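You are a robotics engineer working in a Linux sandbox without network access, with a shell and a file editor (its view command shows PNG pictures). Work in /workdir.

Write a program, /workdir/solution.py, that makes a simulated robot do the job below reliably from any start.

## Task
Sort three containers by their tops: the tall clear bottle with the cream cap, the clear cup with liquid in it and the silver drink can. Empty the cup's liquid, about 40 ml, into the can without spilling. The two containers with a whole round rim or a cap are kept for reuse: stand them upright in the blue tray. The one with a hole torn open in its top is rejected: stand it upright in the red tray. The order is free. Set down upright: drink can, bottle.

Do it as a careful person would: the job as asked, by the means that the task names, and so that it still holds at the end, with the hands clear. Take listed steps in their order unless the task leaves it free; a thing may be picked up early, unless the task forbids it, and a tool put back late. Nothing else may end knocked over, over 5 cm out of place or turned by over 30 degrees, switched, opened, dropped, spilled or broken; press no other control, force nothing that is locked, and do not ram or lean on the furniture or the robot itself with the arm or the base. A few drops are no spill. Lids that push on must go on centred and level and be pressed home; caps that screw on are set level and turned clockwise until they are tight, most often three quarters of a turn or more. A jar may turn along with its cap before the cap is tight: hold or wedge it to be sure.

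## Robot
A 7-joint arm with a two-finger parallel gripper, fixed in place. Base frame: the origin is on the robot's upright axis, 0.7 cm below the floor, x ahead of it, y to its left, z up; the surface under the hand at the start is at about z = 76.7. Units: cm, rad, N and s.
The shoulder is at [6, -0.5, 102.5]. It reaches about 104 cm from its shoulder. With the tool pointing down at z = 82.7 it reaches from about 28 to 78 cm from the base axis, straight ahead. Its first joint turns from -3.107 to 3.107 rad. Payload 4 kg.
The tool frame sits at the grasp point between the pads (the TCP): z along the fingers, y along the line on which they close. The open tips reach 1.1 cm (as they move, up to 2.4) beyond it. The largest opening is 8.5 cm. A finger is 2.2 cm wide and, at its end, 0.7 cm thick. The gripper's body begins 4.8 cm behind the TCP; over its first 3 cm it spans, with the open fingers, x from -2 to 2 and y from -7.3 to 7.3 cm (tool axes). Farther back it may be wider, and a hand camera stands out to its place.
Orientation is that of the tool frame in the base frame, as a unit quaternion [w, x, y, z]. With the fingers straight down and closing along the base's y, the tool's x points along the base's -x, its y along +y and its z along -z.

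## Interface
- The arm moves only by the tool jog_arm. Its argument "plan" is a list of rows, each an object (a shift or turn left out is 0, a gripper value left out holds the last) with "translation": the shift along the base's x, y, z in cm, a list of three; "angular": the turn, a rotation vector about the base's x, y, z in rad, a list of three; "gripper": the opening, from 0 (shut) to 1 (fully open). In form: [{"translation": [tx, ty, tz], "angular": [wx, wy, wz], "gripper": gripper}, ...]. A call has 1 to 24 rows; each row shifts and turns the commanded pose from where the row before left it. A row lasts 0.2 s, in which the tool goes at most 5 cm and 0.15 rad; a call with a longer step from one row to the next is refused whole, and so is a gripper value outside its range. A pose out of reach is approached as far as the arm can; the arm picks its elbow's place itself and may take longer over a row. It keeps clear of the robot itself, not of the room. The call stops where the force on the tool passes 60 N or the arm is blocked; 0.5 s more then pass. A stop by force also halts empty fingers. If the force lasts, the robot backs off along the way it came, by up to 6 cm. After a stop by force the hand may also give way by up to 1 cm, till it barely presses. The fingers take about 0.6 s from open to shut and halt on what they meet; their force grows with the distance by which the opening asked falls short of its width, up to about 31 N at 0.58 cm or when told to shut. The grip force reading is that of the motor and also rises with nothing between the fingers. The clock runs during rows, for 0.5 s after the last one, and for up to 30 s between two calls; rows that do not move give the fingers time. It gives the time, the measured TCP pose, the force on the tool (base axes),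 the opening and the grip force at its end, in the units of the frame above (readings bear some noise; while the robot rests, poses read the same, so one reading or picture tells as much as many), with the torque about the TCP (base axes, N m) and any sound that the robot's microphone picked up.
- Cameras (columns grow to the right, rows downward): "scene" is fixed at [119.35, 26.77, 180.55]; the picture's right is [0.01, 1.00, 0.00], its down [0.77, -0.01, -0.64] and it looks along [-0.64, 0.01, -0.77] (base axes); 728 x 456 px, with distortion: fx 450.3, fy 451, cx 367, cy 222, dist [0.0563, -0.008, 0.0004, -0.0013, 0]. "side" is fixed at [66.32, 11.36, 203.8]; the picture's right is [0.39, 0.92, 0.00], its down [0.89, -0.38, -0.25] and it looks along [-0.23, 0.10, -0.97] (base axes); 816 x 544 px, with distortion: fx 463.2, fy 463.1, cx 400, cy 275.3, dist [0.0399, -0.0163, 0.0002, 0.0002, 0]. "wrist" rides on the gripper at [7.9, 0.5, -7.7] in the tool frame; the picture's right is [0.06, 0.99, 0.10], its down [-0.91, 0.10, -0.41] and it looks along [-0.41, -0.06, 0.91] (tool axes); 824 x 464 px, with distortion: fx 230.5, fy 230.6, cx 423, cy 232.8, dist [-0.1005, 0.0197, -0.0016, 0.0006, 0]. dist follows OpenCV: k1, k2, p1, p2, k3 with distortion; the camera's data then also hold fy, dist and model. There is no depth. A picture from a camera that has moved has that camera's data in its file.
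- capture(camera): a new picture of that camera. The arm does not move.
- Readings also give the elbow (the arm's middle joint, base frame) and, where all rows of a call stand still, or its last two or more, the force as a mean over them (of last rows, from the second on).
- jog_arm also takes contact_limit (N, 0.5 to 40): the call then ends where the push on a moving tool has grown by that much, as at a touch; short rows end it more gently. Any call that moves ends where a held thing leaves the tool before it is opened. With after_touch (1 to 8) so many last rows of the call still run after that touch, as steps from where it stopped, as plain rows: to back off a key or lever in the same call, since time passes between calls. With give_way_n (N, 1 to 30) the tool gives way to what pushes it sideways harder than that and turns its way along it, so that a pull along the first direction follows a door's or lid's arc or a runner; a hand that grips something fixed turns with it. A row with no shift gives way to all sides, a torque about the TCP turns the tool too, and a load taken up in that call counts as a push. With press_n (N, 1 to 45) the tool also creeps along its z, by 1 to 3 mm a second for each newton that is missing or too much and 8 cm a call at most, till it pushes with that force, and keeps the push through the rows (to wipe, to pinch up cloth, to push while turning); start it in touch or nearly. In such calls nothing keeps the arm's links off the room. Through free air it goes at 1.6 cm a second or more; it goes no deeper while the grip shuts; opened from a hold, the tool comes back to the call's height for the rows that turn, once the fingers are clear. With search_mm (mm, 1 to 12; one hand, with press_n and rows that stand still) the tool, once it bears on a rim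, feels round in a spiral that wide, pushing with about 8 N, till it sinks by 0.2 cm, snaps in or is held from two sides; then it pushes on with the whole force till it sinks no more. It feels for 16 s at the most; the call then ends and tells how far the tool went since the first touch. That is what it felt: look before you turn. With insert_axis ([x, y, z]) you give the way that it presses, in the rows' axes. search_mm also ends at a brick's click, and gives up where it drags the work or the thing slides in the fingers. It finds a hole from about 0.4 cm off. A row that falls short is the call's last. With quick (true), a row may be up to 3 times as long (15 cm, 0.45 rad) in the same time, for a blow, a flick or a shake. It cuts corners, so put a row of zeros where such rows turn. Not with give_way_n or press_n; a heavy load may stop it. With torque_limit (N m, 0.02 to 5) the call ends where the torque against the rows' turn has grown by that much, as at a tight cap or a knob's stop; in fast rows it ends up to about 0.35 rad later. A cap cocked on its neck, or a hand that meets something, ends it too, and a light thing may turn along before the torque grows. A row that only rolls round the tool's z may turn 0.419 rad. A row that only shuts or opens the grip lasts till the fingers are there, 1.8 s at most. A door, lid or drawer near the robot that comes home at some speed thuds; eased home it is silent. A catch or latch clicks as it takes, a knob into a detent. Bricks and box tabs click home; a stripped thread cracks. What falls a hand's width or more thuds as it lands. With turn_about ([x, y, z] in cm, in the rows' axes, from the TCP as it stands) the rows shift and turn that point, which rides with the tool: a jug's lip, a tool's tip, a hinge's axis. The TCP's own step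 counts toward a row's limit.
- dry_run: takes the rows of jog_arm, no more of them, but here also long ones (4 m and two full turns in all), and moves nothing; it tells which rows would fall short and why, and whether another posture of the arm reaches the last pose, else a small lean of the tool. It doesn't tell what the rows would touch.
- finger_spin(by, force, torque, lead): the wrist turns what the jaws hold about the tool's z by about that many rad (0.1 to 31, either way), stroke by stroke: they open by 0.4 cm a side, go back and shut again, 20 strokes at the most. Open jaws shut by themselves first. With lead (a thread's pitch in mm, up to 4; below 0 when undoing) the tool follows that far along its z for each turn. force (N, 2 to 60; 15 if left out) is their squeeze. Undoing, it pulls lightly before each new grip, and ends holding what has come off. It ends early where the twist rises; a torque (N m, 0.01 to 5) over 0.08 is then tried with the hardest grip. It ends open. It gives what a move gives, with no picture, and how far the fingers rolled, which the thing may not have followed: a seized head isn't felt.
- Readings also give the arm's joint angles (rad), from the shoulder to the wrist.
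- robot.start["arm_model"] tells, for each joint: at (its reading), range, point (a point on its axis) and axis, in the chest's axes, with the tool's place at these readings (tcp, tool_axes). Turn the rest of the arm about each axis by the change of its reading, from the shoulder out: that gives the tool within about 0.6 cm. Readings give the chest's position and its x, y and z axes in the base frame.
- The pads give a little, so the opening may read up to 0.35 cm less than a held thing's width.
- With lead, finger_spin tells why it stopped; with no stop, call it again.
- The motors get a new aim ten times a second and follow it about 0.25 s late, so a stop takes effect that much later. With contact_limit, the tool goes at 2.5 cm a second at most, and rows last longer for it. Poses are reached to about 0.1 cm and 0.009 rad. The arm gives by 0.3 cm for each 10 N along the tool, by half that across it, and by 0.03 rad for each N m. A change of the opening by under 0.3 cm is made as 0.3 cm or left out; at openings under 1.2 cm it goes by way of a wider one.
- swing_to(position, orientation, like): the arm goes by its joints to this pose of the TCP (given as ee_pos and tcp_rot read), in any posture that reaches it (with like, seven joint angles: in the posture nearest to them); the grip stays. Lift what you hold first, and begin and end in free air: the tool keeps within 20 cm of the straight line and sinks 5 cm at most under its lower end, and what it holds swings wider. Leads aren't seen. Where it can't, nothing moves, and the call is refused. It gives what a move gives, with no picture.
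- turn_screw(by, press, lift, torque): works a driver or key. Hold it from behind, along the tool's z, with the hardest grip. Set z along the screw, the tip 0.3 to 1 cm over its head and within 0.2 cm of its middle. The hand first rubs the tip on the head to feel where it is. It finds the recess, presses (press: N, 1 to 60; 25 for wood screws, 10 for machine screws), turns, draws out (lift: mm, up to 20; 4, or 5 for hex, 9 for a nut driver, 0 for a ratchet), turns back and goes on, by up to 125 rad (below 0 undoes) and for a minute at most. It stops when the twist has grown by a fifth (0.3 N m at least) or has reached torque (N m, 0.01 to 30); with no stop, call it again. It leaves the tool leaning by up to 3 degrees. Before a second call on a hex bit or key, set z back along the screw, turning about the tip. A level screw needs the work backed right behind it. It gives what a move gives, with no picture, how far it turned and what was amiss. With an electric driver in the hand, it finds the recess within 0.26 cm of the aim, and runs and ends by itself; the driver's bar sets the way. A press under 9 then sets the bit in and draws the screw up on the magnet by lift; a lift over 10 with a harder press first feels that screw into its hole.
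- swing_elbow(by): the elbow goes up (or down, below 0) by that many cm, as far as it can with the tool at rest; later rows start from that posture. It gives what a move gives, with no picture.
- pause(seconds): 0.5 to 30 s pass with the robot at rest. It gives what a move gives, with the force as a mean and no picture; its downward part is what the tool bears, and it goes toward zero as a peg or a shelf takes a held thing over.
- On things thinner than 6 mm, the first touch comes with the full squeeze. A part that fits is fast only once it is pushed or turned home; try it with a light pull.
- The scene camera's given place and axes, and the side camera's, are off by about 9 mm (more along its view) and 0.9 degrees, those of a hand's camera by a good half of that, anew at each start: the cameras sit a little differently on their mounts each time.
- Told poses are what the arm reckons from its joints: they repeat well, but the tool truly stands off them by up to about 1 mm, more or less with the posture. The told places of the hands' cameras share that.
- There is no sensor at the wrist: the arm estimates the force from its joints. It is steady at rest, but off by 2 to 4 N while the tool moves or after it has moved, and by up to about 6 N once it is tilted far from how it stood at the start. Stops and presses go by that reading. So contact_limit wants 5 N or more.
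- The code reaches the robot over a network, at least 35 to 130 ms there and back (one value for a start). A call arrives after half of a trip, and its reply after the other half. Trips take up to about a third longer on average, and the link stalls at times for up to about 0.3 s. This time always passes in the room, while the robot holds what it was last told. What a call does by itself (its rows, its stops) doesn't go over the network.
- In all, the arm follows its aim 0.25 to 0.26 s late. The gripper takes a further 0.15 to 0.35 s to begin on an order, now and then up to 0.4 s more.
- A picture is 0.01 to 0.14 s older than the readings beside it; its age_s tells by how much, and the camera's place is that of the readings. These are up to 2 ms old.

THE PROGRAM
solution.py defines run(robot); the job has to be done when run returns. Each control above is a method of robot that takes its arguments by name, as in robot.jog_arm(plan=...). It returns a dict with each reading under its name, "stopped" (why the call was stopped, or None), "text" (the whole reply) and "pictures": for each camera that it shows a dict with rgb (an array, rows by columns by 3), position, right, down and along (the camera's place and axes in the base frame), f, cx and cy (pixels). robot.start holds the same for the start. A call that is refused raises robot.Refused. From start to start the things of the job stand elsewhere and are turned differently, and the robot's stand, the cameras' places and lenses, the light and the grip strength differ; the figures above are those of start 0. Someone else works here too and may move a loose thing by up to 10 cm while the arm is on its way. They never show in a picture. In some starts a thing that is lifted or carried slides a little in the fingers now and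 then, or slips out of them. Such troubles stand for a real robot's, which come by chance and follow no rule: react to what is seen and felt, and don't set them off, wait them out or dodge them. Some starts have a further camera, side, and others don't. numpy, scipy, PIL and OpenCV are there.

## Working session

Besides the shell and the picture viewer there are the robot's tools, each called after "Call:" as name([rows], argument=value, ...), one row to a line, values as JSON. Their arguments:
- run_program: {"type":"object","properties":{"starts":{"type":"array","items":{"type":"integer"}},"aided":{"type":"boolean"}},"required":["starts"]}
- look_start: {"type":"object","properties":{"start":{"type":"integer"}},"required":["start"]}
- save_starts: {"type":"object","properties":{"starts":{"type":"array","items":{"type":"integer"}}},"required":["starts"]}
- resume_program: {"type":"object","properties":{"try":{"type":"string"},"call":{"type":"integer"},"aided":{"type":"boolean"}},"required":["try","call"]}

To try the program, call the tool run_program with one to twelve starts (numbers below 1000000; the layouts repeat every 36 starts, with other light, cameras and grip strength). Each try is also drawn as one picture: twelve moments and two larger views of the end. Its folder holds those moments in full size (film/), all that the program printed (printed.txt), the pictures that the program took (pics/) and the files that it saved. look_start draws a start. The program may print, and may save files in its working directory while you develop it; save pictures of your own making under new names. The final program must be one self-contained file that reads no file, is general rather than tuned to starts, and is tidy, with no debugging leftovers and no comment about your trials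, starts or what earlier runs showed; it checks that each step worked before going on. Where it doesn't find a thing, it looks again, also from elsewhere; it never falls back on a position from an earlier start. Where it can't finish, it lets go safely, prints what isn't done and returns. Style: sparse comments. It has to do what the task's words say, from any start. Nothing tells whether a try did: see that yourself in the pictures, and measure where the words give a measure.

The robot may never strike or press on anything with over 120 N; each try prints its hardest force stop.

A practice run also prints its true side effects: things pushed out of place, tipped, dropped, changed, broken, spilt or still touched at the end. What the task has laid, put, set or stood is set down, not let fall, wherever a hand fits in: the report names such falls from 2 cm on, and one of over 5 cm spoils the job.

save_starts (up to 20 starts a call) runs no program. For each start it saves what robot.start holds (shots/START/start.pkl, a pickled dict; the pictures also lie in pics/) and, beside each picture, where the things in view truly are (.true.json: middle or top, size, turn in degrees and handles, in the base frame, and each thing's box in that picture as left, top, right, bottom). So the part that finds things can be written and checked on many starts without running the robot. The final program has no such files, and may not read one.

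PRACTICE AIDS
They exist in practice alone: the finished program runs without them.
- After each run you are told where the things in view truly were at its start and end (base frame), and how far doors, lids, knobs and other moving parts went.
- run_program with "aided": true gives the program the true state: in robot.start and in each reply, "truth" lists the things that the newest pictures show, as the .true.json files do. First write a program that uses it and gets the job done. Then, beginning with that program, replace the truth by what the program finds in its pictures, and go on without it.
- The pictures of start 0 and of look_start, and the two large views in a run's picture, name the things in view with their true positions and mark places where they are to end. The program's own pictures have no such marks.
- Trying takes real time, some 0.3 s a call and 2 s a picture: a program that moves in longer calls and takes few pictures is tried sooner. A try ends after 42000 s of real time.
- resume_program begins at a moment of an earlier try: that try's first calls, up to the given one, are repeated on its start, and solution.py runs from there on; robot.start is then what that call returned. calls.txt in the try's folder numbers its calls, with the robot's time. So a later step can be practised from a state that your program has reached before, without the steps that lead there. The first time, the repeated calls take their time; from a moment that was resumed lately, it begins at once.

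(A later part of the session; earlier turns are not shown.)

```bash
cd /workdir && sed -n 875,1272p solution.py
```

```text
    def enter(self, choices, *later):
        """Go to the best station among `choices`, with an eye to the stations that follow."""
        arm, laden = self.arm, self.pitch is not None
        for _ in range(10):
            ranked = rank(arm.joints, [choices, *later], laden) or rank(arm.joints, [choices], laden)
            if not ranked:
                break
            station = ranked[0]
            there = arm.swing(*station.poses[0], station.joints[0], self.pitch)
            blocked = arm.reading["stopped"] and not arm.slipped
            self.check_hold()
            if there and arm.reaches(station.poses[1:]):
                return station
            if blocked:
                break
            choices = [choice for choice in choices if choice is not station]
        raise Trouble("the arm found no way there")

    def rise(self):
        arm = self.arm
        if self.pitch:
            self.go(arm.move, np.r_[arm.p[:2], self.carry_height(self.held)], tool(heading_of(arm.R), self.pitch))
        else:
            arm.move(np.r_[arm.p[:2], max(arm.p[2] + 3, self.bench + 27)])

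    # ------------------------------------------------------------ looking

    def look(self):
        self.arm.rest()
        picture = self.robot.capture(camera="wrist")["pictures"]["wrist"]
        p, R = self.arm.measured()
        hidden = [np.r_[p + R @ ball[:3], ball[3] + 0.25]
                  for ball in hand_balls(self.arm.reading["grip_width"]) if ball[2] > -8]
        if self.held:
            turn = R @ tool(0, self.pitch).T
            hidden += [np.r_[p + turn @ ball[:3], ball[3]] for ball in self.held.balls(self.seat)]
        return View(picture, hidden, self.mount)

    def look_from(self, places):
        """Views from those of the camera's places, each with the hand's heading and pitch, that the arm reaches."""
        views = []
        for eye, heading, pitch in places:
            R = tool(heading, pitch)
            with suppress(Trouble):
                self.enter(stations([(eye - R @ CAMERA, R)], 0, heading, pitch))
                views.append(self.look())
        return views

    def see_tray(self, tray, views, middle, reach):
        standing = [ball for thing in self.others(*self.trays) for ball in thing.balls(thing.top)]
        found = find_tray(tray, [replace(view, hidden=view.hidden + standing) for view in views], middle, reach)
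        if found:
            tray.top, tray.heading, tray.half = found.top, found.heading, found.half
        return found is not None

    def see_seat(self, view):
        """Measure how the held thing sits in the fingers; gives the view in the axes of the upright hand."""
        p, R = self.arm.measured()
        turn = tool(0, self.pitch) @ R.T
        upright = {key: turn @ view.picture[key] for key in ("right", "down", "along")}
        view = View({**view.picture, **upright, "position": turn @ (view.picture["position"] - p)}, [], self.mount)
        seat = find_seat(self.held, view, self.seat)
        if seat is None:
            raise Trouble(f"the {self.held.name} sits askew in the fingers")
        self.seat = seat
        return view

    def inspect(self, item):
        """Find a thing or tray anew around its last place; its place is None afterwards if it is not there."""
        station = self.enter(self.outlooks(item))
        views = [self.look()]
        self.go(self.arm.move, *station.poses[1])
        views.append(self.look())
        if item in self.trays:
            if not self.see_tray(item, views, item.top, 14):
                item.top = None
            return views
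        before, item.top = item.top, None
        for top in sightings(item, views, np.r_[before[:2], self.bench], 14, 0.54):
            if abs(top[2] - before[2]) < 0.6:
                top = fit_ring(views, np.r_[top[:2], before[2]], item.radius, (0.001, 0.3))
            if item is self.can:
                self.hole = find_hole(views, top)
            if item is not self.can or self.hole is not None or self.emptied:
                item.top = top
                break
        return views

    def look_for(self, item):
        if item is self.bottle:
            self.lost = item.top
        self.inspect(item)
        if item.top is None:
            raise Trouble(f"the {item.name} is no longer where it stood")

    def see_fallen(self):
        """The middle, heading and slope of the bottle where it lies on its side."""
        for widest in (20, 36):
            match = self.lost
            for reach in (widest, 8):
                foot = np.r_[match[:2], self.bench]
                views = self.look_from((foot - 20 * level(heading) + 34 * UP, heading, 42)
                                       for heading in bearing(foot) + np.arange(-125, 126, 25))
                match, quality = find_fallen(views, foot, reach)
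            if quality > 0.49:
                self.lost = match[:3]
                return match[:3], *match[3:]
        self.lost = (self.lost + self.clearing[0]) / 2
        raise Trouble("the bottle was not found, standing or lying")

    def recalibrate(self, views):
        """Correct the camera's mount, then find the trays and with them the bench's height."""
        self.mount = calibrate(views)
        views = [replace(view, mount=self.mount) for view in views]
        for tray in self.trays:
            if not self.see_tray(tray, views, np.array([30, 0, self.bench + tray.height]), 80):
                tray.top = None
        self.bench = np.mean([tray.top[2] - tray.height for tray in self.others(*self.things)] or self.bench)
        return views

    def survey(self):
        """Look over the whole bench, each time from other places, and find the trays and the missing containers."""
        twist = (0, 14, -14)[self.surveys]
        self.surveys += 1
        places = [(np.r_[(SHOULDER + out * level(way + twist))[:2], self.bench + height], way + twist + turn, pitch)
                  for way, out, height, turn, pitch in SURVEY]
        views = self.recalibrate([self.look()] + self.look_from(places))
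        missing, close = [thing for thing in reversed(self.things) if thing.top is None], []
        for thing in missing:
            for top in sightings(thing, views, np.array([38, -5, self.bench]), 85, 0.38)[:3]:
                thing.top = top
                if self.outlooks(thing):
                    close += self.inspect(thing)
                else:
                    thing.top = None
                if thing.top is not None:
                    break
        views = self.recalibrate(views + close)
        for thing in missing:
            if thing.top is not None:
                thing.top = fit_top(thing, views, thing.top, self.bench)

    # ------------------------------------------------------------ handling

    def approach(self, thing):
        """Bring the open fingers round the thing, looking at it on the way down; None if it is not there."""
        arm = self.arm
        later = [self.pours()] if thing is self.cup and not self.emptied else []
        station = self.enter(self.drops(thing, thing.top), *later, self.places(thing))
        offset = station.poses[-1][0] - thing.top
        for rise, step in ((thing.seat[2] + 3.5, 1.5), (0, 0.6)):
            top = spot_thing(thing, self.look(), thing.top, 1.2)
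            if top is None or not arm.move(top + offset + rise * UP, step=step, contact_limit=10):
                arm.move(station.poses[0][0])
                return None
            thing.top = top
        return station

    def clasp(self, width):
        arm = self.arm
        arm.grip(width + 0.5, width - 0.65)
        self.opening = None
        return arm.squeeze > 5 and arm.reading["grip_width"] < width + 0.6

    def pinch(self, thing, station, turn, opening):
        """The squeeze on the thing at this opening, with the hand turned about it."""
        arm = self.arm
        arm.grip(opening + 0.5)
        if not arm.move(*thing.grasp(station.heading + np.clip(turn, -FAN, FAN), station.pitch)):
            return 0.0
        arm.grip(opening)
        return arm.feel()

    def ease_on(self, thing, station):
        """Feel for a frail thing's widest diameter and hold it lightly there; a millimetre more may crush it."""
        fan, turns = np.linspace(-FAN, FAN, 9), np.arange(3 - FAN, FAN - 2)
        weights = np.exp(-((turns[:, None] - fan) / 7) ** 2)
        tries = (0, 1.5), (0, 1), (0, 1), (-5, 1), (5, 1), (-10, 1), (10, 1), (0, 0.7)
        for opening in thing.width + np.linspace(0.2, -0.3, 6):
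            felt = [min(self.pinch(thing, station, turn, opening), 1) for turn in fan]
            firm = weights @ felt / weights.sum(1).max()
            if firm.max() > 0.35:
                self.opening, best = opening, turns[firm.argmax()]
                if any(self.pinch(thing, station, best + aside, opening) > least for aside, least in tries):
                    return True
                if max(felt) > 0.8:
                    break
        return False

    def pick(self, thing):
        for _ in range(3):
            station = self.approach(thing)
            if station and (self.ease_on(thing, station) if thing.frail else self.clasp(thing.width)):
                self.held, self.pitch, self.seat = thing, station.pitch, np.array(thing.seat)
                self.go(self.arm.move, self.arm.p + 2 * UP, step=0.5)
                self.rise()
                return
            self.arm.grip(OPEN)
            self.rise()
            self.look_for(thing)
        raise Trouble(f"the {thing.name} could not be gripped")

    def tip(self, heading, tilt, rate, gap=POUR_GAP):
        """Tilt the cup about its lip to `tilt`, by `rate` degrees a row."""
        arm = self.arm
        now = np.degrees(np.arctan2(-arm.R[2, 2], arm.R[:, 2] @ level(heading))) - self.pitch
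        off = arm.p - self.pour_pose(heading, self.pitch, self.seat, now, gap)[0]
        poses = []
        for s in np.linspace(0, 1, int(max(abs(tilt - now) / rate, norm(off) / 0.4)) + 2)[1:]:
            p, R = self.pour_pose(heading, self.pitch, self.seat, now + s * (tilt - now), gap)
            poses.append((p + (1 - s) ** 2 * off, R))
        return arm.follow(poses)

    def line_up(self):
        """Bring the cup over the can, tilted just short of pouring; None if the can is not there."""
        station = self.enter(self.pours(), self.places(self.cup))
        for close in (False, True):
            view = self.look()
            self.see_seat(view)
            top = spot_thing(self.can, view, self.can.top, 1.5)
            if top is None:
                self.go(self.arm.move, *station.poses[0])
                return None
            self.can.top = top
            if not close:
                pose = self.pour_pose(station.heading, self.pitch, self.seat, LOOK_TILT, LOOK_GAP)
                self.go(self.arm.move, *pose, step=0.7)
        return station

    def pour(self):
        cup = self.cup
        for _ in range(3):
            station = self.line_up()
            if station is None:
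                self.look_for(self.can)
                continue
            self.go(self.tip, station.heading, 45, 1.5)
            self.go(self.tip, station.heading, FULL_TILT, 3.5)
            self.arm.rest(2)
            self.go(self.tip, station.heading, LOOK_TILT, 4, LOOK_GAP)
            self.go(self.arm.move, *station.poses[0])
            view = self.see_seat(self.look())
            if best_place(cup.rings[2:], [view], self.seat, 0.4)[0] < 0.58:
                self.emptied, cup.rings = True, cup.rings[:2]
                across = self.can.top - cup.top
                self.clearing = np.r_[(cup.top + across / 2)[:2], self.bench], bearing(SHOULDER + across)
                return
        raise Trouble("the cup could not be emptied into the can")

    def touch_down(self, low):
        """Lower the held thing towards the hand's place `low` until it bears on something; gives how far above."""
        arm = self.arm
        self.go(arm.move, low + 5 * UP, contact_limit=12)
        heights = np.r_[4.55:1.2:8j, 1:-0.4 if self.held.frail else -1.6:16j]
        if arm.follow([(low + z * UP, arm.R) for z in heights], contact_limit=6) and not self.held.frail:
            raise Trouble(f"the {self.held.name} met nothing to stand on")
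        return arm.p[2] - low[2]

    def release(self):
        self.arm.grip(min(self.arm.reading["grip_width"] + 0.7, OPEN), OPEN)
        self.held = self.pitch = None
        self.rise()

    def stand(self, thing, top):
        """Let go of the thing and see whether it stands at `top`."""
        thing.top = top
        self.release()
        top = spot_thing(thing, self.look(), top, 2)
        if top is None:
            self.look_for(thing)
        else:
            thing.top = top

    def place(self, thing):
        tray, early = thing.tray, None
        for _ in range(5):
            before = tray.ends
            station = self.enter(self.places(thing))
            if not self.see_tray(tray, [self.look()], tray.top, 12):
                self.look_for(tray)
                station = self.enter(self.places(thing))
            elif max(norm(tray.ends - end).min() for end in before) > 0.9:
                continue
            low = station.poses[-1][0]
            self.go(self.arm.move, *station.poses[2])
            above = self.touch_down(low)
            if above < 1.2 or (early is not None and above > early - 0.5):
                middle = low + rot_z(np.radians(station.heading)) @ self.seat
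                return self.stand(thing, np.r_[middle[:2], tray.top[2] - tray.depth + thing.height])
            early = above
            self.rise()
        raise Trouble(f"the {thing.name} could not be stood in the {tray.name}")

    def creep(self, poses):
        """Go through the poses until something is touched; whether the hand came near the last one."""
        with suppress(Trouble):
            for pose in poses:
                self.go(self.arm.move, *pose, step=0.4, contact_limit=7)
        return norm(self.arm.p - poses[-1][0]) < 1

    def climb(self, station):
        for p, R in station.poses[-2::-1]:
            if p[2] > self.arm.p[2]:
                self.go(self.arm.move, p, R, step=1)

    def stand_up(self):
        """Stand the fallen bottle up by its cap; if that is out of reach, first fetch it nearer by its body."""
        arm, bottle, beds = self.arm, self.bottle, self.beds()
        for _ in range(4):
            station = self.enter([replace(choice, cost=choice.cost + min(bed.cost for bed in beds[choice.grip]) / 2)
                                  for choice in self.side_grips(*self.see_fallen(), beds)])
            width = bottle.width if station.pitch > 0 else 2 * bottle.girth - 0.1
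            arm.grip(width + 1.6)
            if self.creep(station.poses[1:]) and self.clasp(width):
                self.held, self.seat = bottle, np.array(CAP_SEAT)
                bottle.top = self.clearing[0] + bottle.height * UP
                self.climb(station)
                station = self.enter(beds[station.grip])
                if station.pitch > 0:
                    self.pitch = station.pitch
                    self.touch_down(station.poses[-1][0])
                    return self.stand(bottle, bottle.top)
                self.creep(station.poses[1:])
                self.held, bottle.top, self.lost = None, None, arm.p
                beds = {grip: beds[grip] for grip in beds if grip not in BODY_GRIPS}
            else:
                beds = {grip: beds[grip] for grip in beds if norm(np.subtract(grip, station.grip)) > 25}
            arm.grip(width + 0.6, width + 1.6)
            self.climb(station)
            arm.grip(OPEN)
        raise Trouble("the fallen bottle could not be stood up")

    def let_go(self):
        """After trouble: stand a held thing where it came from, or else where the hand is, and clear the hand."""
        thing, arm = self.held, self.arm
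        with suppress(Trouble):
            if self.pitch:
                self.rise()
                station = self.enter(self.drops(thing, thing.top))
                self.touch_down(station.poses[-1][0])
                self.release()
        if self.held:
            below = thing.height - self.seat[2] if self.pitch else thing.girth
            self.creep([(np.r_[arm.p[:2], self.bench + below - 1], arm.R)])
            self.release()
        arm.grip(OPEN)
        self.rise()

    # ------------------------------------------------------------ the whole

    def is_sorted(self, thing):
        return (thing.top is not None and thing.tray.top is not None and (self.emptied or thing is not self.cup)
                and thing.tray.outside(thing.top) < 1 - thing.girth)

    def sort(self, thing):
        pouring = thing is self.cup and not self.emptied
        if thing is self.bottle and thing.top is None and self.lost is not None and self.clearing:
            self.stand_up()
        for item in [thing, thing.tray] + [self.can] * pouring:
            if item.top is None:
                raise Trouble(f"the {item.name} was not found standing on the bench")
        self.pick(thing)
        if pouring:
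            self.pour()
        self.place(thing)

    def check(self, thing):
        views = self.inspect(thing)
        self.see_tray(thing.tray, views, thing.tray.top, 12)

    def attempt(self, step, *args):
        try:
            step(*args)
        except (Trouble, self.robot.Refused) as trouble:
            print(f"Trouble: {trouble}.")
            self.let_go()

    def run(self):
        for _ in range(2):
            for thing, _ in product(self.things, range(4)):
                if len(self.others()) < 5 and self.surveys < 3:
                    self.attempt(self.survey)
                if not self.is_sorted(thing):
                    self.attempt(self.sort, thing)
            for thing in filter(self.is_sorted, reversed(self.things)):
                self.attempt(self.check, thing)
            if all(map(self.is_sorted, self.things)):
                break
        self.rise()
        if not self.emptied:
            print("Not done: the cup has not been emptied into the can.")
        for thing in self.things:
            if not self.is_sorted(thing):
                print(f"Not done: the {thing.name} does not stand in the {thing.tray.name}.")


def run(robot):
    Job(robot).run()
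```

```bash
cd /workdir && python3 -c "
import cv2,numpy as np
out=[]
for n in (105,108,118,122,141,148,152,157,161,170,174,182):
    im=cv2.imread('runs/075_start235699/pics/%03d_wrist.png'%n); im=cv2.resize(im,(528,int(528*im.shape[0]/im.shape[1])),interpolation=cv2.INTER_AREA)
    cv2.putText(im,str(n),(2,16),0,.6,(0,255,255),2); out.append(im)
cv2.imwrite('stop.png',np.vstack([np.hstack(out[k:k+3]) for k in range(0,12,3)]))
"; grep -n "^class Arm" solution.py; sed -n "$(grep -n '^class Arm' solution.py | cut -d: -f1),+135p" solution.py
```

```text
228:class Arm:
class Arm:
    """The robot's controls; keeps the commanded pose, on which the rows build."""

    def __init__(self, robot):
        self.robot = robot
        self.reading = robot.start
        self.p, self.R = self.measured()

    @property
    def joints(self):
        return np.array(self.reading["joint angles"])

    @property
    def squeeze(self):
        return self.reading["grip_force"]

    @property
    def slipped(self):
        return "left the tool" in (self.reading["stopped"] or "")

    def measured(self):
        w, x, y, z = self.reading["tcp_rot"]
        return np.array(self.reading["ee_pos"], float), Rotation.from_quat([x, y, z, w]).as_matrix()

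    def arrived(self, p, R):
        at, axes = self.measured()
        there = (not self.reading["stopped"] and norm(at - p) < 0.5
                 and Rotation.from_matrix(R @ axes.T).magnitude() < 0.04)
        self.p, self.R = (p, R) if there else (at, axes)
        return there

    def rows(self, poses):
        before = [(self.p, self.R)] + poses[:-1]
        return [{"translation": (p - p0).tolist(), "angular": Rotation.from_matrix(R @ R0.T).as_rotvec().tolist()}
                for (p0, R0), (p, R) in zip(before, poses)]

    def reaches(self, poses):
        return not poses or "fall short" not in self.robot.dry_run(plan=self.rows(poses))["text"]

    def follow(self, poses, **options):
        for k in range(0, len(poses), 24):
            part = poses[k:k + 24]
            self.reading = self.robot.jog_arm(plan=self.rows(part), **options)
            if not self.arrived(*part[-1]):
                return False
        return True

    def line(self, p, R, step, arc=0.0):
        """Poses that ease in and out on the way to a pose, straight or bent by `arc` rad round the shoulder."""
        shift = SHOULDER + rot_z(-arc) @ (p - SHOULDER) - self.p
        turn = Rotation.from_matrix(rot_z(-arc) @ R @ self.R.T).as_rotvec()
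        count = int(max((norm(shift) + 80 * abs(arc)) / step, (norm(turn) + abs(arc)) / 0.09)) + 2
        shares = (1 - np.cos(np.linspace(0, np.pi, count + 1)[1:])) / 2
        return [(SHOULDER + rot_z(s * arc) @ (self.p + s * shift - SHOULDER),
                 rot_z(s * arc) @ Rotation.from_rotvec(s * turn).as_matrix() @ self.R) for s in shares]

    def move(self, p, R=None, step=1.5, **options):
        return self.follow(self.line(p, self.R if R is None else R, step), **options)

    def sweep(self, p, R):
        poses = self.line(p, R, 2.8, np.radians(wrap(bearing(p) - bearing(self.p))))
        return self.reaches(poses[::-(len(poses) // 24 + 1)][::-1]) and self.follow(poses)

    def swing(self, p, R, q, pitch=None, splits=3):
        """Go by the joints, in legs short enough to hold the height and, with `pitch`, a held thing upright."""
        shares = np.array([[0.25], [0.5], [0.75]])
        way, axes = forward(self.joints + shares * (q - self.joints))
        off = way - (self.p + shares * (p - self.p))
        leans = pitch is not None and (axes[:, 2] @ R[2]).min() < np.cos(np.radians(7))
        if splits and (leans or off[:, 2].min() < -1.5 or norm(off).max() > 12):
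            via = way[1] - off[1, 2] * UP, axes[1] if pitch is None else tool(heading_of(axes[1]), pitch)
            (choices,), (strain,) = postures([via])
            gap = np.where(np.isfinite(strain), norm(choices - (self.joints + q) / 2), np.inf)
            if gap.min() < 1.2:
                return (self.swing(*via, choices[gap.argmin()], pitch, splits - 1)
                        and self.swing(p, R, q, pitch, splits - 1))
        x, y, z, w = Rotation.from_matrix(R).as_quat().tolist()
        try:
            self.reading = self.robot.swing_to(position=p.tolist(), orientation=[w, x, y, z], like=q.tolist())
        except self.robot.Refused:
            return self.sweep(p, R)
        return self.arrived(p, R)

    def grip(self, *openings):
        for opening in openings:
            self.reading = self.robot.jog_arm(plan=[{"gripper": float(opening) / OPEN}, {}, {}])

    def rest(self, seconds=0.5):
        self.reading = self.robot.pause(seconds=seconds)

    def feel(self):
        """The squeeze as the mean of three readings."""
        total = self.squeeze
        for _ in range(2):
            self.rest()
            total += self.squeeze
        return total / 3


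# ---------------------------------------------------------------- the hand camera

@dataclass(eq=False)
class View:
    """A picture of the hand camera; balls in `hidden` block its sight, `mount` corrects its told place."""
    picture: dict
    hidden: list
    mount: np.ndarray

    def __post_init__(self):
        told = self.picture
        self.rgb = np.ascontiguousarray(told["rgb"], np.uint8)
        self.f = told["f"]
        self.lens = np.array([[self.f, 0, told["cx"]], [0, told.get("fy", self.f), told["cy"]], [0, 0, 1]])
        self.dist = np.array(told.get("dist", np.zeros(5)), float)
        axes = Rotation.from_matrix(np.column_stack([told["right"], told["down"], told["along"]]))
        self.p = told["position"] + axes.apply(self.mount[:3])
        self.R = (axes * Rotation.from_rotvec(self.mount[3:])).as_matrix()

        rows, columns = self.rgb.shape[:2]
        fan = self.rays(np.stack(np.meshgrid(np.arange(1.5, columns, 4), np.arange(1.5, rows, 4)), -1))
        self.widest = (fan @ self.R[:, 2]).min() ** -2 - 1
        balls = np.reshape(self.hidden, (-1, 4))
        to = balls[:, :3] - self.p
        free = (fan @ to.T < np.sqrt(np.maximum(norm(to) ** 2 - balls[:, 3] ** 2, 0))).all(-1)
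        free = cv2.resize(np.uint8(free), (columns, rows), interpolation=cv2.INTER_NEAREST)
        self.clear = cv2.erode(free, np.ones((7, 7)), borderValue=0)

    def rays(self, pixels):
        flat = cv2.undistortPointsIter(np.array(pixels, float).reshape(-1, 1, 2), self.lens, self.dist,
                                       None, None, (3, 40, 1e-8))[:, 0]
        return (unit(np.c_[flat, np.ones(len(flat))]) @ self.R.T).reshape(np.shape(pixels)[:-1] + (3,))

    def project(self, points):
        local = (points - self.p) @ self.R
        x, y = np.moveaxis(local[..., :2] / np.maximum(local[..., 2:], 1e-3), -1, 0)
        k1, k2, p1, p2, k3 = self.dist
```

View /workdir/stop.png

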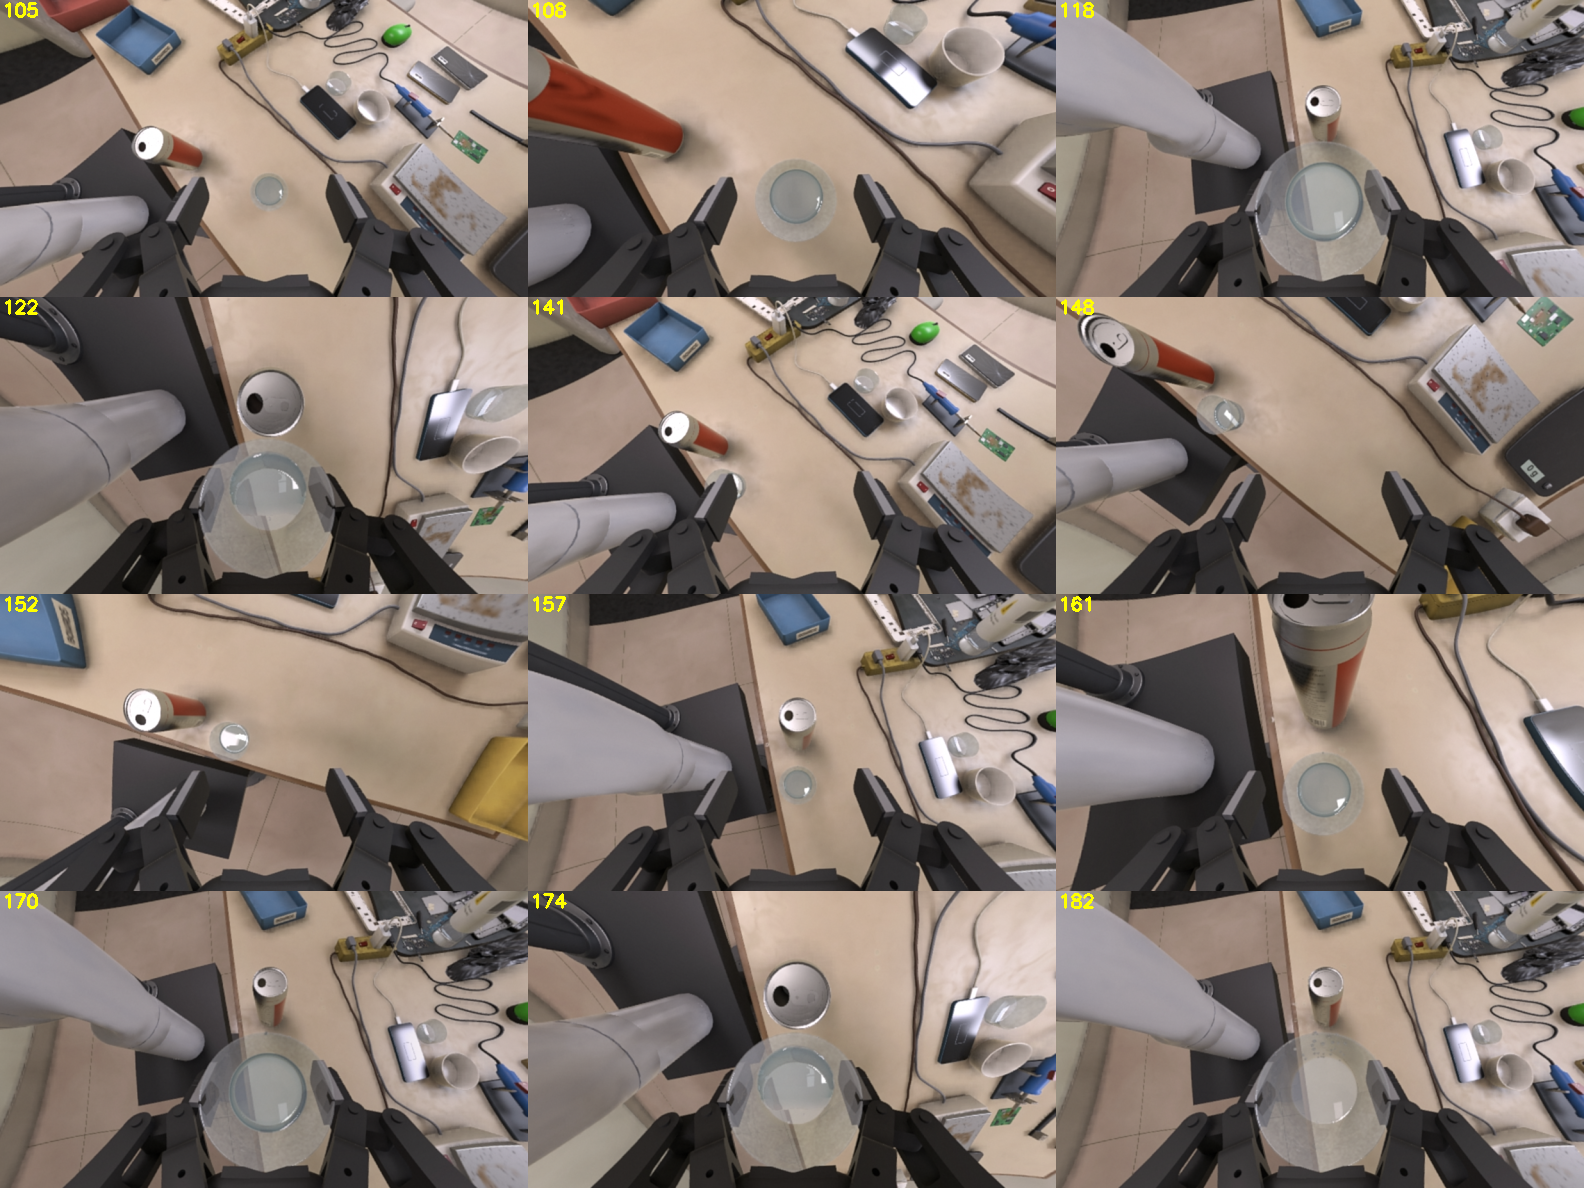

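```bash
cd /workdir && cat > solution.py <<'E'
def run(robot):
    print(robot.start["stopped"]); print(robot.start["text"])
E
cat mk.sh; ls src
```

```text
cat src/p0_head.py src/p1_kin.py src/p2_vis.py src/p2b_find.py src/p3_job.py > lib.py
if [ "$1" = final ]; then cp lib.py solution.py; else cat lib.py src/dev.py > solution.py; fi
aided_job.py
dev.py
exp10.py
exp11.py
exp12.py
exp3.py
exp4.py
exp5.py
exp6.py
exp7.py
exp8.py
exp9.py
exp_can.py
exp_can2.py
exp_head.py
p0_head.py
p1_kin.py
p2_vis.py
p2b_find.py
p3_job.py
```

Call:
resume_program(try="075_start235699", call=98)

```text
start 235699: the program ran to its end; ended at 248 s after 0 calls; force stops 0; side effects: rinse cup tipped; rinse cup is still touched; picture: runs/076_start235699/film.png
truly, at the start (base frame, cm): alcohol dipping cup middle [35.1, -18.7, 78.7], turned -179.0 degrees; empty drink can middle [26.9, -0.8, 82.9], turned -108.0 degrees; blue sorting tray middle [36.8, 39.3, 77.6], turned 10.0 degrees; red sorting tray middle [33.2, 66.9, 77.6], turned -99.0 degrees; alcohol bottle middle [83.9, 13.3, 85.2], turned -159.0 degrees
truly, at the end (base frame, cm): alcohol dipping cup middle [25.3, -5.8, 92.9], turned -159.0 degrees; empty drink can middle [26.9, -0.8, 82.9], turned -108.0 degrees; blue sorting tray middle [36.8, 39.3, 77.6], turned 10.0 degrees; red sorting tray middle [33.2, 66.9, 77.6], turned -99.0 degrees; alcohol bottle middle [83.9, 13.3, 85.2], turned -159.0 degrees; grey heating plate cord middle [51.4, -11.4, 76.4]; grey heating plate plug middle [52.6, 14.9, 78.8], turned -3.0 degrees; brown power strip cord middle [47.6, -29.0, 76.2]; white charging plug middle [59.1, -7.4, 76.0], turned 84.0 degrees; white charging lead middle [59.3, 5.9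, 79.8]; blue test phone middle [58.7, -15.2, 76.0], turned 87.0 degrees; power strip switch middle [56.7, 14.7, 78.5], turned to -11.0 degrees (shut -11.0, open 11.0); grey USB plug middle [60.4, 14.5, 82.9], turned -3.0 degrees; yellow power strip middle [58.2, 14.6, 77.0], turned -3.0 degrees; white phone charger middle [60.4, 14.5, 79.9], turned -3.0 degrees; heating plate switch middle [53.5, -36.6, 80.5], turned to -11.0 degrees (shut -11.0, open 11.0)
truly, parts that move: power strip switch turns from -11 (shut) to 11 (open) degrees: -11 at the start, -11 to -11 on the way, -11 at the end; heating plate switch turns from -11 (shut) to 11 (open) degrees: -11 at the start, -11 to -11 on the way, -11 at the end; pliers handle turns from 0 (shut) to 32 (open) degrees: -0 at the start, -0 to -0 on the way, -0 at the end; tweezer leaf turns from 0 (shut) to 4 (open) degrees: -0 at the start, -0 to -0 on the way, -0 at the end; soldering iron switch turns from -11 (shut) to 11 (open) degrees: -11 at the start, -11 to -11 on the way, -11 at the end; parts scale tare button slides from 0 (shut) to 2 (open) mm: -0 at the start, -0 to -0 on the way, -0 at the end
None
t: 248.2
ee_pos: [25.48, -4.87, 93.18]
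tcp_rot: [0.017, 0.78, 0.626, -0.022]
force: [-0.6, 0.2, -0.3]
torque: [0.1, 0.0, 0.08]
grip_width: 6.84
grip_force: 37.5
joint angles: [-1.319, -0.148, -0.995, 2.342, -0.091, 0.878, 1.74]
elbow: [3.51, 6.31, 143.99]
joints allow a turn about the tool's z of: [0.175, 0.0]
chest position: [-0.02, 0.01, 102.48]
chest axes: [[1.0, 0.0, 0.0], [0.0, 1.0, 0.0], [0.0, 0.0, 1.0]]
```

Call:
resume_program(try="075_start235699", call=99)

```text
start 235699: the program ran to its end; ended at 249 s after 0 calls; force stops 0; side effects: rinse cup tipped; rinse cup is still touched; picture: runs/077_start235699/film.png
truly, at the start (base frame, cm): alcohol dipping cup middle [35.1, -18.7, 78.7], turned -179.0 degrees; empty drink can middle [26.9, -0.8, 82.9], turned -108.0 degrees; blue sorting tray middle [36.8, 39.3, 77.6], turned 10.0 degrees; red sorting tray middle [33.2, 66.9, 77.6], turned -99.0 degrees; alcohol bottle middle [83.9, 13.3, 85.2], turned -159.0 degrees
truly, at the end (base frame, cm): alcohol dipping cup middle [25.3, -5.8, 93.0], turned -161.0 degrees; empty drink can middle [26.9, -0.8, 82.9], turned -108.0 degrees; blue sorting tray middle [36.8, 39.3, 77.6], turned 10.0 degrees; red sorting tray middle [33.2, 66.9, 77.6], turned -99.0 degrees; alcohol bottle middle [83.9, 13.3, 85.2], turned -159.0 degrees; grey heating plate cord middle [51.4, -11.4, 76.4]; grey heating plate plug middle [52.6, 14.9, 78.8], turned -3.0 degrees; brown power strip cord middle [47.6, -29.0, 76.2]; white charging plug middle [59.1, -7.4, 76.0], turned 84.0 degrees; white charging lead middle [59.3, 5.9, 79.8]; blue test phone middle [58.7, -15.2, 76.0], turned 87.0 degrees; power strip switch middle [56.7, 14.7, 78.5], turned to -11.0 degrees (shut -11.0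, open 11.0); grey USB plug middle [60.4, 14.5, 82.9], turned -3.0 degrees; yellow power strip middle [58.2, 14.6, 77.0], turned -3.0 degrees; white phone charger middle [60.4, 14.5, 79.9], turned -3.0 degrees; heating plate switch middle [53.5, -36.6, 80.5], turned to -11.0 degrees (shut -11.0, open 11.0)
truly, parts that move: power strip switch turns from -11 (shut) to 11 (open) degrees: -11 at the start, -11 to -11 on the way, -11 at the end; heating plate switch turns from -11 (shut) to 11 (open) degrees: -11 at the start, -11 to -11 on the way, -11 at the end
None
t: 249.3
ee_pos: [25.45, -4.9, 93.25]
tcp_rot: [0.044, 0.778, 0.625, -0.051]
force: [-0.4, -0.2, -2.0]
torque: [0.11, -0.15, 0.0]
grip_width: 6.84
grip_force: 37.5
joint angles: [-1.328, -0.171, -1.091, 2.342, -0.023, 0.871, 1.609]
elbow: [3.31, 7.31, 143.89]
out of reach, approached as far as the arm can: row 3 (row 3: the arm would meet the robot's body; short by 0.1 cm and 0.052 rad)
joints allow a turn about the tool's z of: [0.0, 0.0]
chest position: [-0.02, 0.01, 102.48]
chest axes: [[1.0, 0.0, 0.0], [0.0, 1.0, 0.0], [0.0, 0.0, 1.0]]
```

Call:
resume_program(try="075_start235699", call=100)

```text
start 235699: the program ran to its end; ended at 250 s after 0 calls; force stops 0; side effects: rinse cup tipped; rinse cup is still touched; picture: runs/078_start235699/film.png
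truly, at the start (base frame, cm): alcohol dipping cup middle [35.1, -18.7, 78.7], turned -179.0 degrees; empty drink can middle [26.9, -0.8, 82.9], turned -108.0 degrees; blue sorting tray middle [36.8, 39.3, 77.6], turned 10.0 degrees; red sorting tray middle [33.2, 66.9, 77.6], turned -99.0 degrees; alcohol bottle middle [83.9, 13.3, 85.2], turned -159.0 degrees
truly, at the end (base frame, cm): alcohol dipping cup middle [25.3, -5.8, 93.0], turned -161.0 degrees; empty drink can middle [26.9, -0.8, 82.9], turned -108.0 degrees; blue sorting tray middle [36.8, 39.3, 77.6], turned 10.0 degrees; red sorting tray middle [33.2, 66.9, 77.6], turned -99.0 degrees; alcohol bottle middle [83.9, 13.3, 85.2], turned -159.0 degrees; grey heating plate cord middle [51.4, -11.4, 76.4]; grey heating plate plug middle [52.6, 14.9, 78.8], turned -3.0 degrees; brown power strip cord middle [47.6, -29.0, 76.2]; white charging plug middle [59.1, -7.4, 76.0], turned 84.0 degrees; white charging lead middle [59.3, 5.9, 79.8]; blue test phone middle [58.7, -15.2, 76.0], turned 87.0 degrees; power strip switch middle [56.7, 14.7, 78.5], turned to -11.0 degrees (shut -11.0, open 11.0); grey USB plug middle [60.4, 14.5, 82.9], turned -3.0 degrees; yellow power strip middle [58.2, 14.6, 77.0], turned -3.0 degrees; white phone charger middle [60.4, 14.5, 79.9], turned -3.0 degrees; heating plate switch middle [53.5, -36.6, 80.5], turned to -11.0 degrees (shut -11.0, open 11.0)
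truly, parts that move: power strip switch turns from -11 (shut) to 11 (open) degrees: -11 at the start, -11 to -11 on the way, -11 at the end; heating plate switch turns from -11 (shut) to 11 (open) degrees: -11 at the start, -11 to -11 on the way, -11 at the end
None
t: 250.3
ee_pos: [25.46, -4.9, 93.25]
tcp_rot: [0.043, 0.778, 0.625, -0.051]
force: [-0.4, -0.2, -2.0]
torque: [0.12, -0.14, 0.01]
grip_width: 6.84
grip_force: 37.5
joint angles: [-1.328, -0.169, -1.091, 2.342, -0.023, 0.871, 1.609]
elbow: [3.31, 7.21, 143.89]
out of reach, approached as far as the arm can: row 2 (row 2: the arm would meet the robot's body; short by 0.5 cm and 0.052 rad)
joints allow a turn about the tool's z of: [0.0, 0.0]
chest position: [-0.02, 0.01, 102.48]
chest axes: [[1.0, 0.0, 0.0], [0.0, 1.0, 0.0], [0.0, 0.0, 1.0]]
```

```bash
cd /workdir && cp final_v74.py solution.py && sed -n 1,227p solution.py
```

```text
"""Empty the cup into the can, then stand cup and bottle in the blue tray and the can in the red one.

Lengths are in cm; headings, pitches and tilts are in degrees.
"""
from contextlib import suppress
from dataclasses import dataclass, field, replace
from itertools import combinations, product

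import cv2
import numpy as np
from scipy.optimize import least_squares
from scipy.sparse import coo_matrix
from scipy.sparse.csgraph import connected_components
from scipy.spatial.transform import Rotation

UP = np.array([0.0, 0.0, 1.0])


class Trouble(Exception):
    """A step did not work out."""


@dataclass(eq=False)
class Tray:
    """A tray, placed by the middle of its rim and the heading of its long side."""
    name: str
    colour: tuple  # weights of log red, green and blue that set it off
    half: np.ndarray = field(default_factory=lambda: np.array([10.45, 7.2]))
    height: float = 4.0
    depth: float = 3.55
    top: np.ndarray = None
    heading: float = 0.0

    @property
    def ends(self):
        return self.top + self.half[0] * level(self.heading + np.array([0, 180]))

    def outside(self, points):
        """Level distance beyond the rim; negative inside."""
        d = np.abs(((points - self.top) @ rot_z(np.radians(self.heading)))[..., :2]) - self.half
        return norm(np.maximum(d, 0)) + np.minimum(d.max(-1), 0)


@dataclass(eq=False)
class Thing:
    """An upright round container, placed by the middle of its top."""
    name: str
    tray: Tray
    rings: tuple  # (depth below the top, radius) of its round edges, the top first
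    girth: float
    height: float
    seat: tuple  # its top when held: ahead of, beside and above the TCP
    width: float
    pitches: tuple  # of the fingers, the best first
    frail: bool = False
    top: np.ndarray = None

    @property
    def radius(self):
        return self.rings[0][1]

    def outside(self, points):
        return norm((points - self.top)[..., :2]) - self.girth

    def grasp(self, heading, pitch):
        return self.top - rot_z(np.radians(heading)) @ self.seat, tool(heading, pitch)

    def balls(self, top):
        return [np.r_[top - depth * UP, min(self.girth, self.radius + 0.4 * depth) + 0.2]
                for depth in np.arange(0.8, self.height - 2, 1.5)]


def norm(v):
    return np.linalg.norm(v, axis=-1)


def unit(v):
    return v / np.maximum(norm(v), 1e-9)[..., None]


def wrap(degrees):
    return (degrees + 180) % 360 - 180


def level(heading):
    a = np.radians(heading)
    return np.stack([np.cos(a), np.sin(a), np.zeros_like(a)], -1)


def axis_turn(angle, i, j):
    m = np.zeros(np.shape(angle) + (3, 3))
    m[..., 3 - i - j, 3 - i - j] = 1
    m[..., i, i] = m[..., j, j] = np.cos(angle)
    m[..., j, i] = np.sin(angle)
    m[..., i, j] = -np.sin(angle)
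    return m


def rot_z(angle):
    return axis_turn(angle, 0, 1)


def rot_y(angle):
    return axis_turn(angle, 2, 0)


# ---------------------------------------------------------------- the arm

SHOULDER = np.array([6.0, 0.0, 102.5])
UPPER_ARM, FOREARM, HAND = 42.08, 31.44, 30.95
JOINT_ENDS = np.array([3.054, 2.199, 3.054, 2.531, 3.054, 2.042, 3.054])
ELBOW_TWISTS = np.linspace(-1.05, 1.05, 15)
MAST = np.array([-7.0, 17.5])
CAMERA = np.array([7.9, 0.0, -7.8])
OPEN = 8.5
HALF_ROLL = np.diag([-1.0, -1.0, 1.0])


def bearing(p):
    return np.degrees(np.arctan2(p[1] - SHOULDER[1], p[0] - SHOULDER[0]))


def tool(heading, pitch):
    """Tool axes for fingers that point `pitch` below the level and close level, the camera on top."""
    return rot_z(np.radians(heading)) @ rot_y(np.radians(90.0 + pitch)) @ HALF_ROLL


def heading_of(R):
    return np.degrees(np.arctan2(R[..., 0, 1], -R[..., 1, 1]))


def forward(q):
    upper = rot_z(q[..., 0]) @ rot_y(q[..., 1])
    fore = upper @ rot_z(-q[..., 2]) @ rot_y(q[..., 3])
    hand = fore @ rot_z(-q[..., 4]) @ rot_y(q[..., 5]) @ rot_z(-q[..., 6]) @ HALF_ROLL
    return SHOULDER + UPPER_ARM * upper[..., 2] + FOREARM * fore[..., 2] + HAND * hand[..., 2], hand


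def postures(poses):
    """Joint angles and their strain for each pose, over the elbow twists and both bends of the wrist."""
    p, R = (np.array(x)[:, None] for x in zip(*poses))
    wrist = p - HAND * R[..., 2] - SHOULDER
    span, out = norm(wrist), np.maximum(norm(wrist[..., :2]), 1e-6)
    q4 = np.arccos(np.clip((span ** 2 - UPPER_ARM ** 2 - FOREARM ** 2) / (2 * UPPER_ARM * FOREARM), -1, 1))
    q3 = np.tile(ELBOW_TWISTS, 2)
    bend = np.repeat([1, -1], len(ELBOW_TWISTS))
    skew = np.arcsin(np.clip(FOREARM * np.sin(q4) * np.sin(q3) / out, -1, 1))
    q1 = np.arctan2(wrist[..., 1], wrist[..., 0]) + skew
    q2 = (np.arctan2(out * np.cos(skew), wrist[..., 2])
          - np.arctan2(FOREARM * np.sin(q4) * np.cos(q3), UPPER_ARM + FOREARM * np.cos(q4)))
    upper = rot_z(q1) @ rot_y(q2)
    m = np.swapaxes(upper @ rot_z(-q3) @ rot_y(q4), -1, -2) @ R @ HALF_ROLL
    q5 = -np.arctan2(bend * m[..., 1, 2], bend * m[..., 0, 2])
    q6 = bend * np.arccos(np.clip(m[..., 2, 2], -1, 1))
    q7 = -np.arctan2(bend * m[..., 2, 1], -bend * m[..., 2, 0])
    q = np.stack(np.broadcast_arrays(q1, q2, q3, q4, q5, q6, q7), -1)

    margin = JOINT_ENDS - np.abs(q)
    margin[..., 3] = np.minimum(2 * margin[..., 3], q4 - 0.2)
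    elbow = SHOULDER + UPPER_ARM * upper[..., 2]
    strain = (3 * (np.maximum(0, 1 - margin / 0.6) ** 2).sum(-1) + 0.5 * q3 ** 2
              + np.maximum(0, 1 - np.abs(q6) / 0.35) + np.maximum(0, 2 - out / 10))
    barred = (margin.min(-1) < 0.1) | (np.abs(skew) > 1.1) | (out < 10) | (elbow[..., 2] < SHOULDER[2] + 3)
    for share, room in ((0, 12), (0.5, 10), (1, 14)):
        barred |= norm((elbow + share * (SHOULDER + wrist - elbow))[..., :2] - MAST) < room
    return q, np.where(barred, np.inf, strain)


@dataclass(eq=False)
class Station:
    """Poses that the arm can run through in one posture."""
    poses: list
    joints: np.ndarray
    cost: float
    heading: float
    pitch: float

    @property
    def grip(self):
        return self.heading, self.pitch


def stations(poses, cost, heading, pitch):
    if not np.isfinite(cost):
        return []
    q, strain = postures(poses)
    jump = np.abs(np.diff(q, axis=0)).max((0, 2), initial=0)
    total = np.where(jump < 1.0, cost + strain.max(0) + jump, np.inf)
    best = total.reshape(-1, 5).argmin(1) + np.arange(0, len(total), 5)
    return [Station(poses, q[:, k], total[k], heading, pitch) for k in best if np.isfinite(total[k])]


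def swing_cost(q0, q1, laden):
    cost = 0.15 * np.abs(q1 - q0).sum(-1)
    if not laden:
        return cost
    upright = forward(q0)[1][..., 2, :]
    cosine = np.min([(forward(q0 + s * (q1 - q0))[1][..., 2, :] * upright).sum(-1) for s in (0.25, 0.5, 0.75)], 0)
    lean = np.degrees(np.arccos(np.clip(cosine, -1, 1)))
    return np.where(lean < 30, cost + lean / 15, np.inf)


def rank(q, stages, laden):
    """The first stage's stations from which a held thing can go on through the later stages, best first."""
    if not all(stages):
        return []
    ahead = np.array([s.cost for s in stages[-1]])
    for here, there in zip(stages[-2::-1], stages[:0:-1]):
        entries, pitches = np.array([s.joints[0] for s in there]), np.array([s.pitch for s in there])
        ahead = np.array([s.cost + np.min(swing_cost(s.joints[0], entries[pitches == s.pitch], True)
                                          + ahead[pitches == s.pitch], initial=np.inf) for s in here])
    ahead = ahead + swing_cost(q, np.array([s.joints[0] for s in stages[0]]), laden)
    return [stages[0][k] for k in np.argsort(ahead) if np.isfinite(ahead[k])]


def hand_balls(opening):
    """Balls (x, y, z, radius) in the tool frame that cover fingers, gripper, camera and wrist."""
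    h = opening / 2
    finger = [(h + 0.35, z, 0.45) for z in (2.1 - 0.27 * h, 0.3, -0.7, -1.8)]
    finger += [(h + 1.0, -3.2, 1.0), (0.6 * h + 3.2, -5.0, 1.4), (0.4 * h + 4.1, -7.0, 1.5), (3.8, -9.0, 2.2)]
    balls = [(x, side * y, z, r) for y, z, r in finger for x in (-0.7, 0.7) for side in (-1, 1)]
    balls += [(x, y, -5.9, 1.1) for x in (-1, 1) for y in (-3, -1, 1, 3)]
    balls += [(0, 0, -12, 4.2), (0, 0, -17, 4.8), (0, 0, -22, 5), (0, 0, -27, 5.2), (0, 0, -32, 6),
              (7.9, 0, -8.7, 2.2), (5.5, 2.5, -18, 2.5), (5.5, -2.5, -18, 2.5)]
    return np.array(balls)
```

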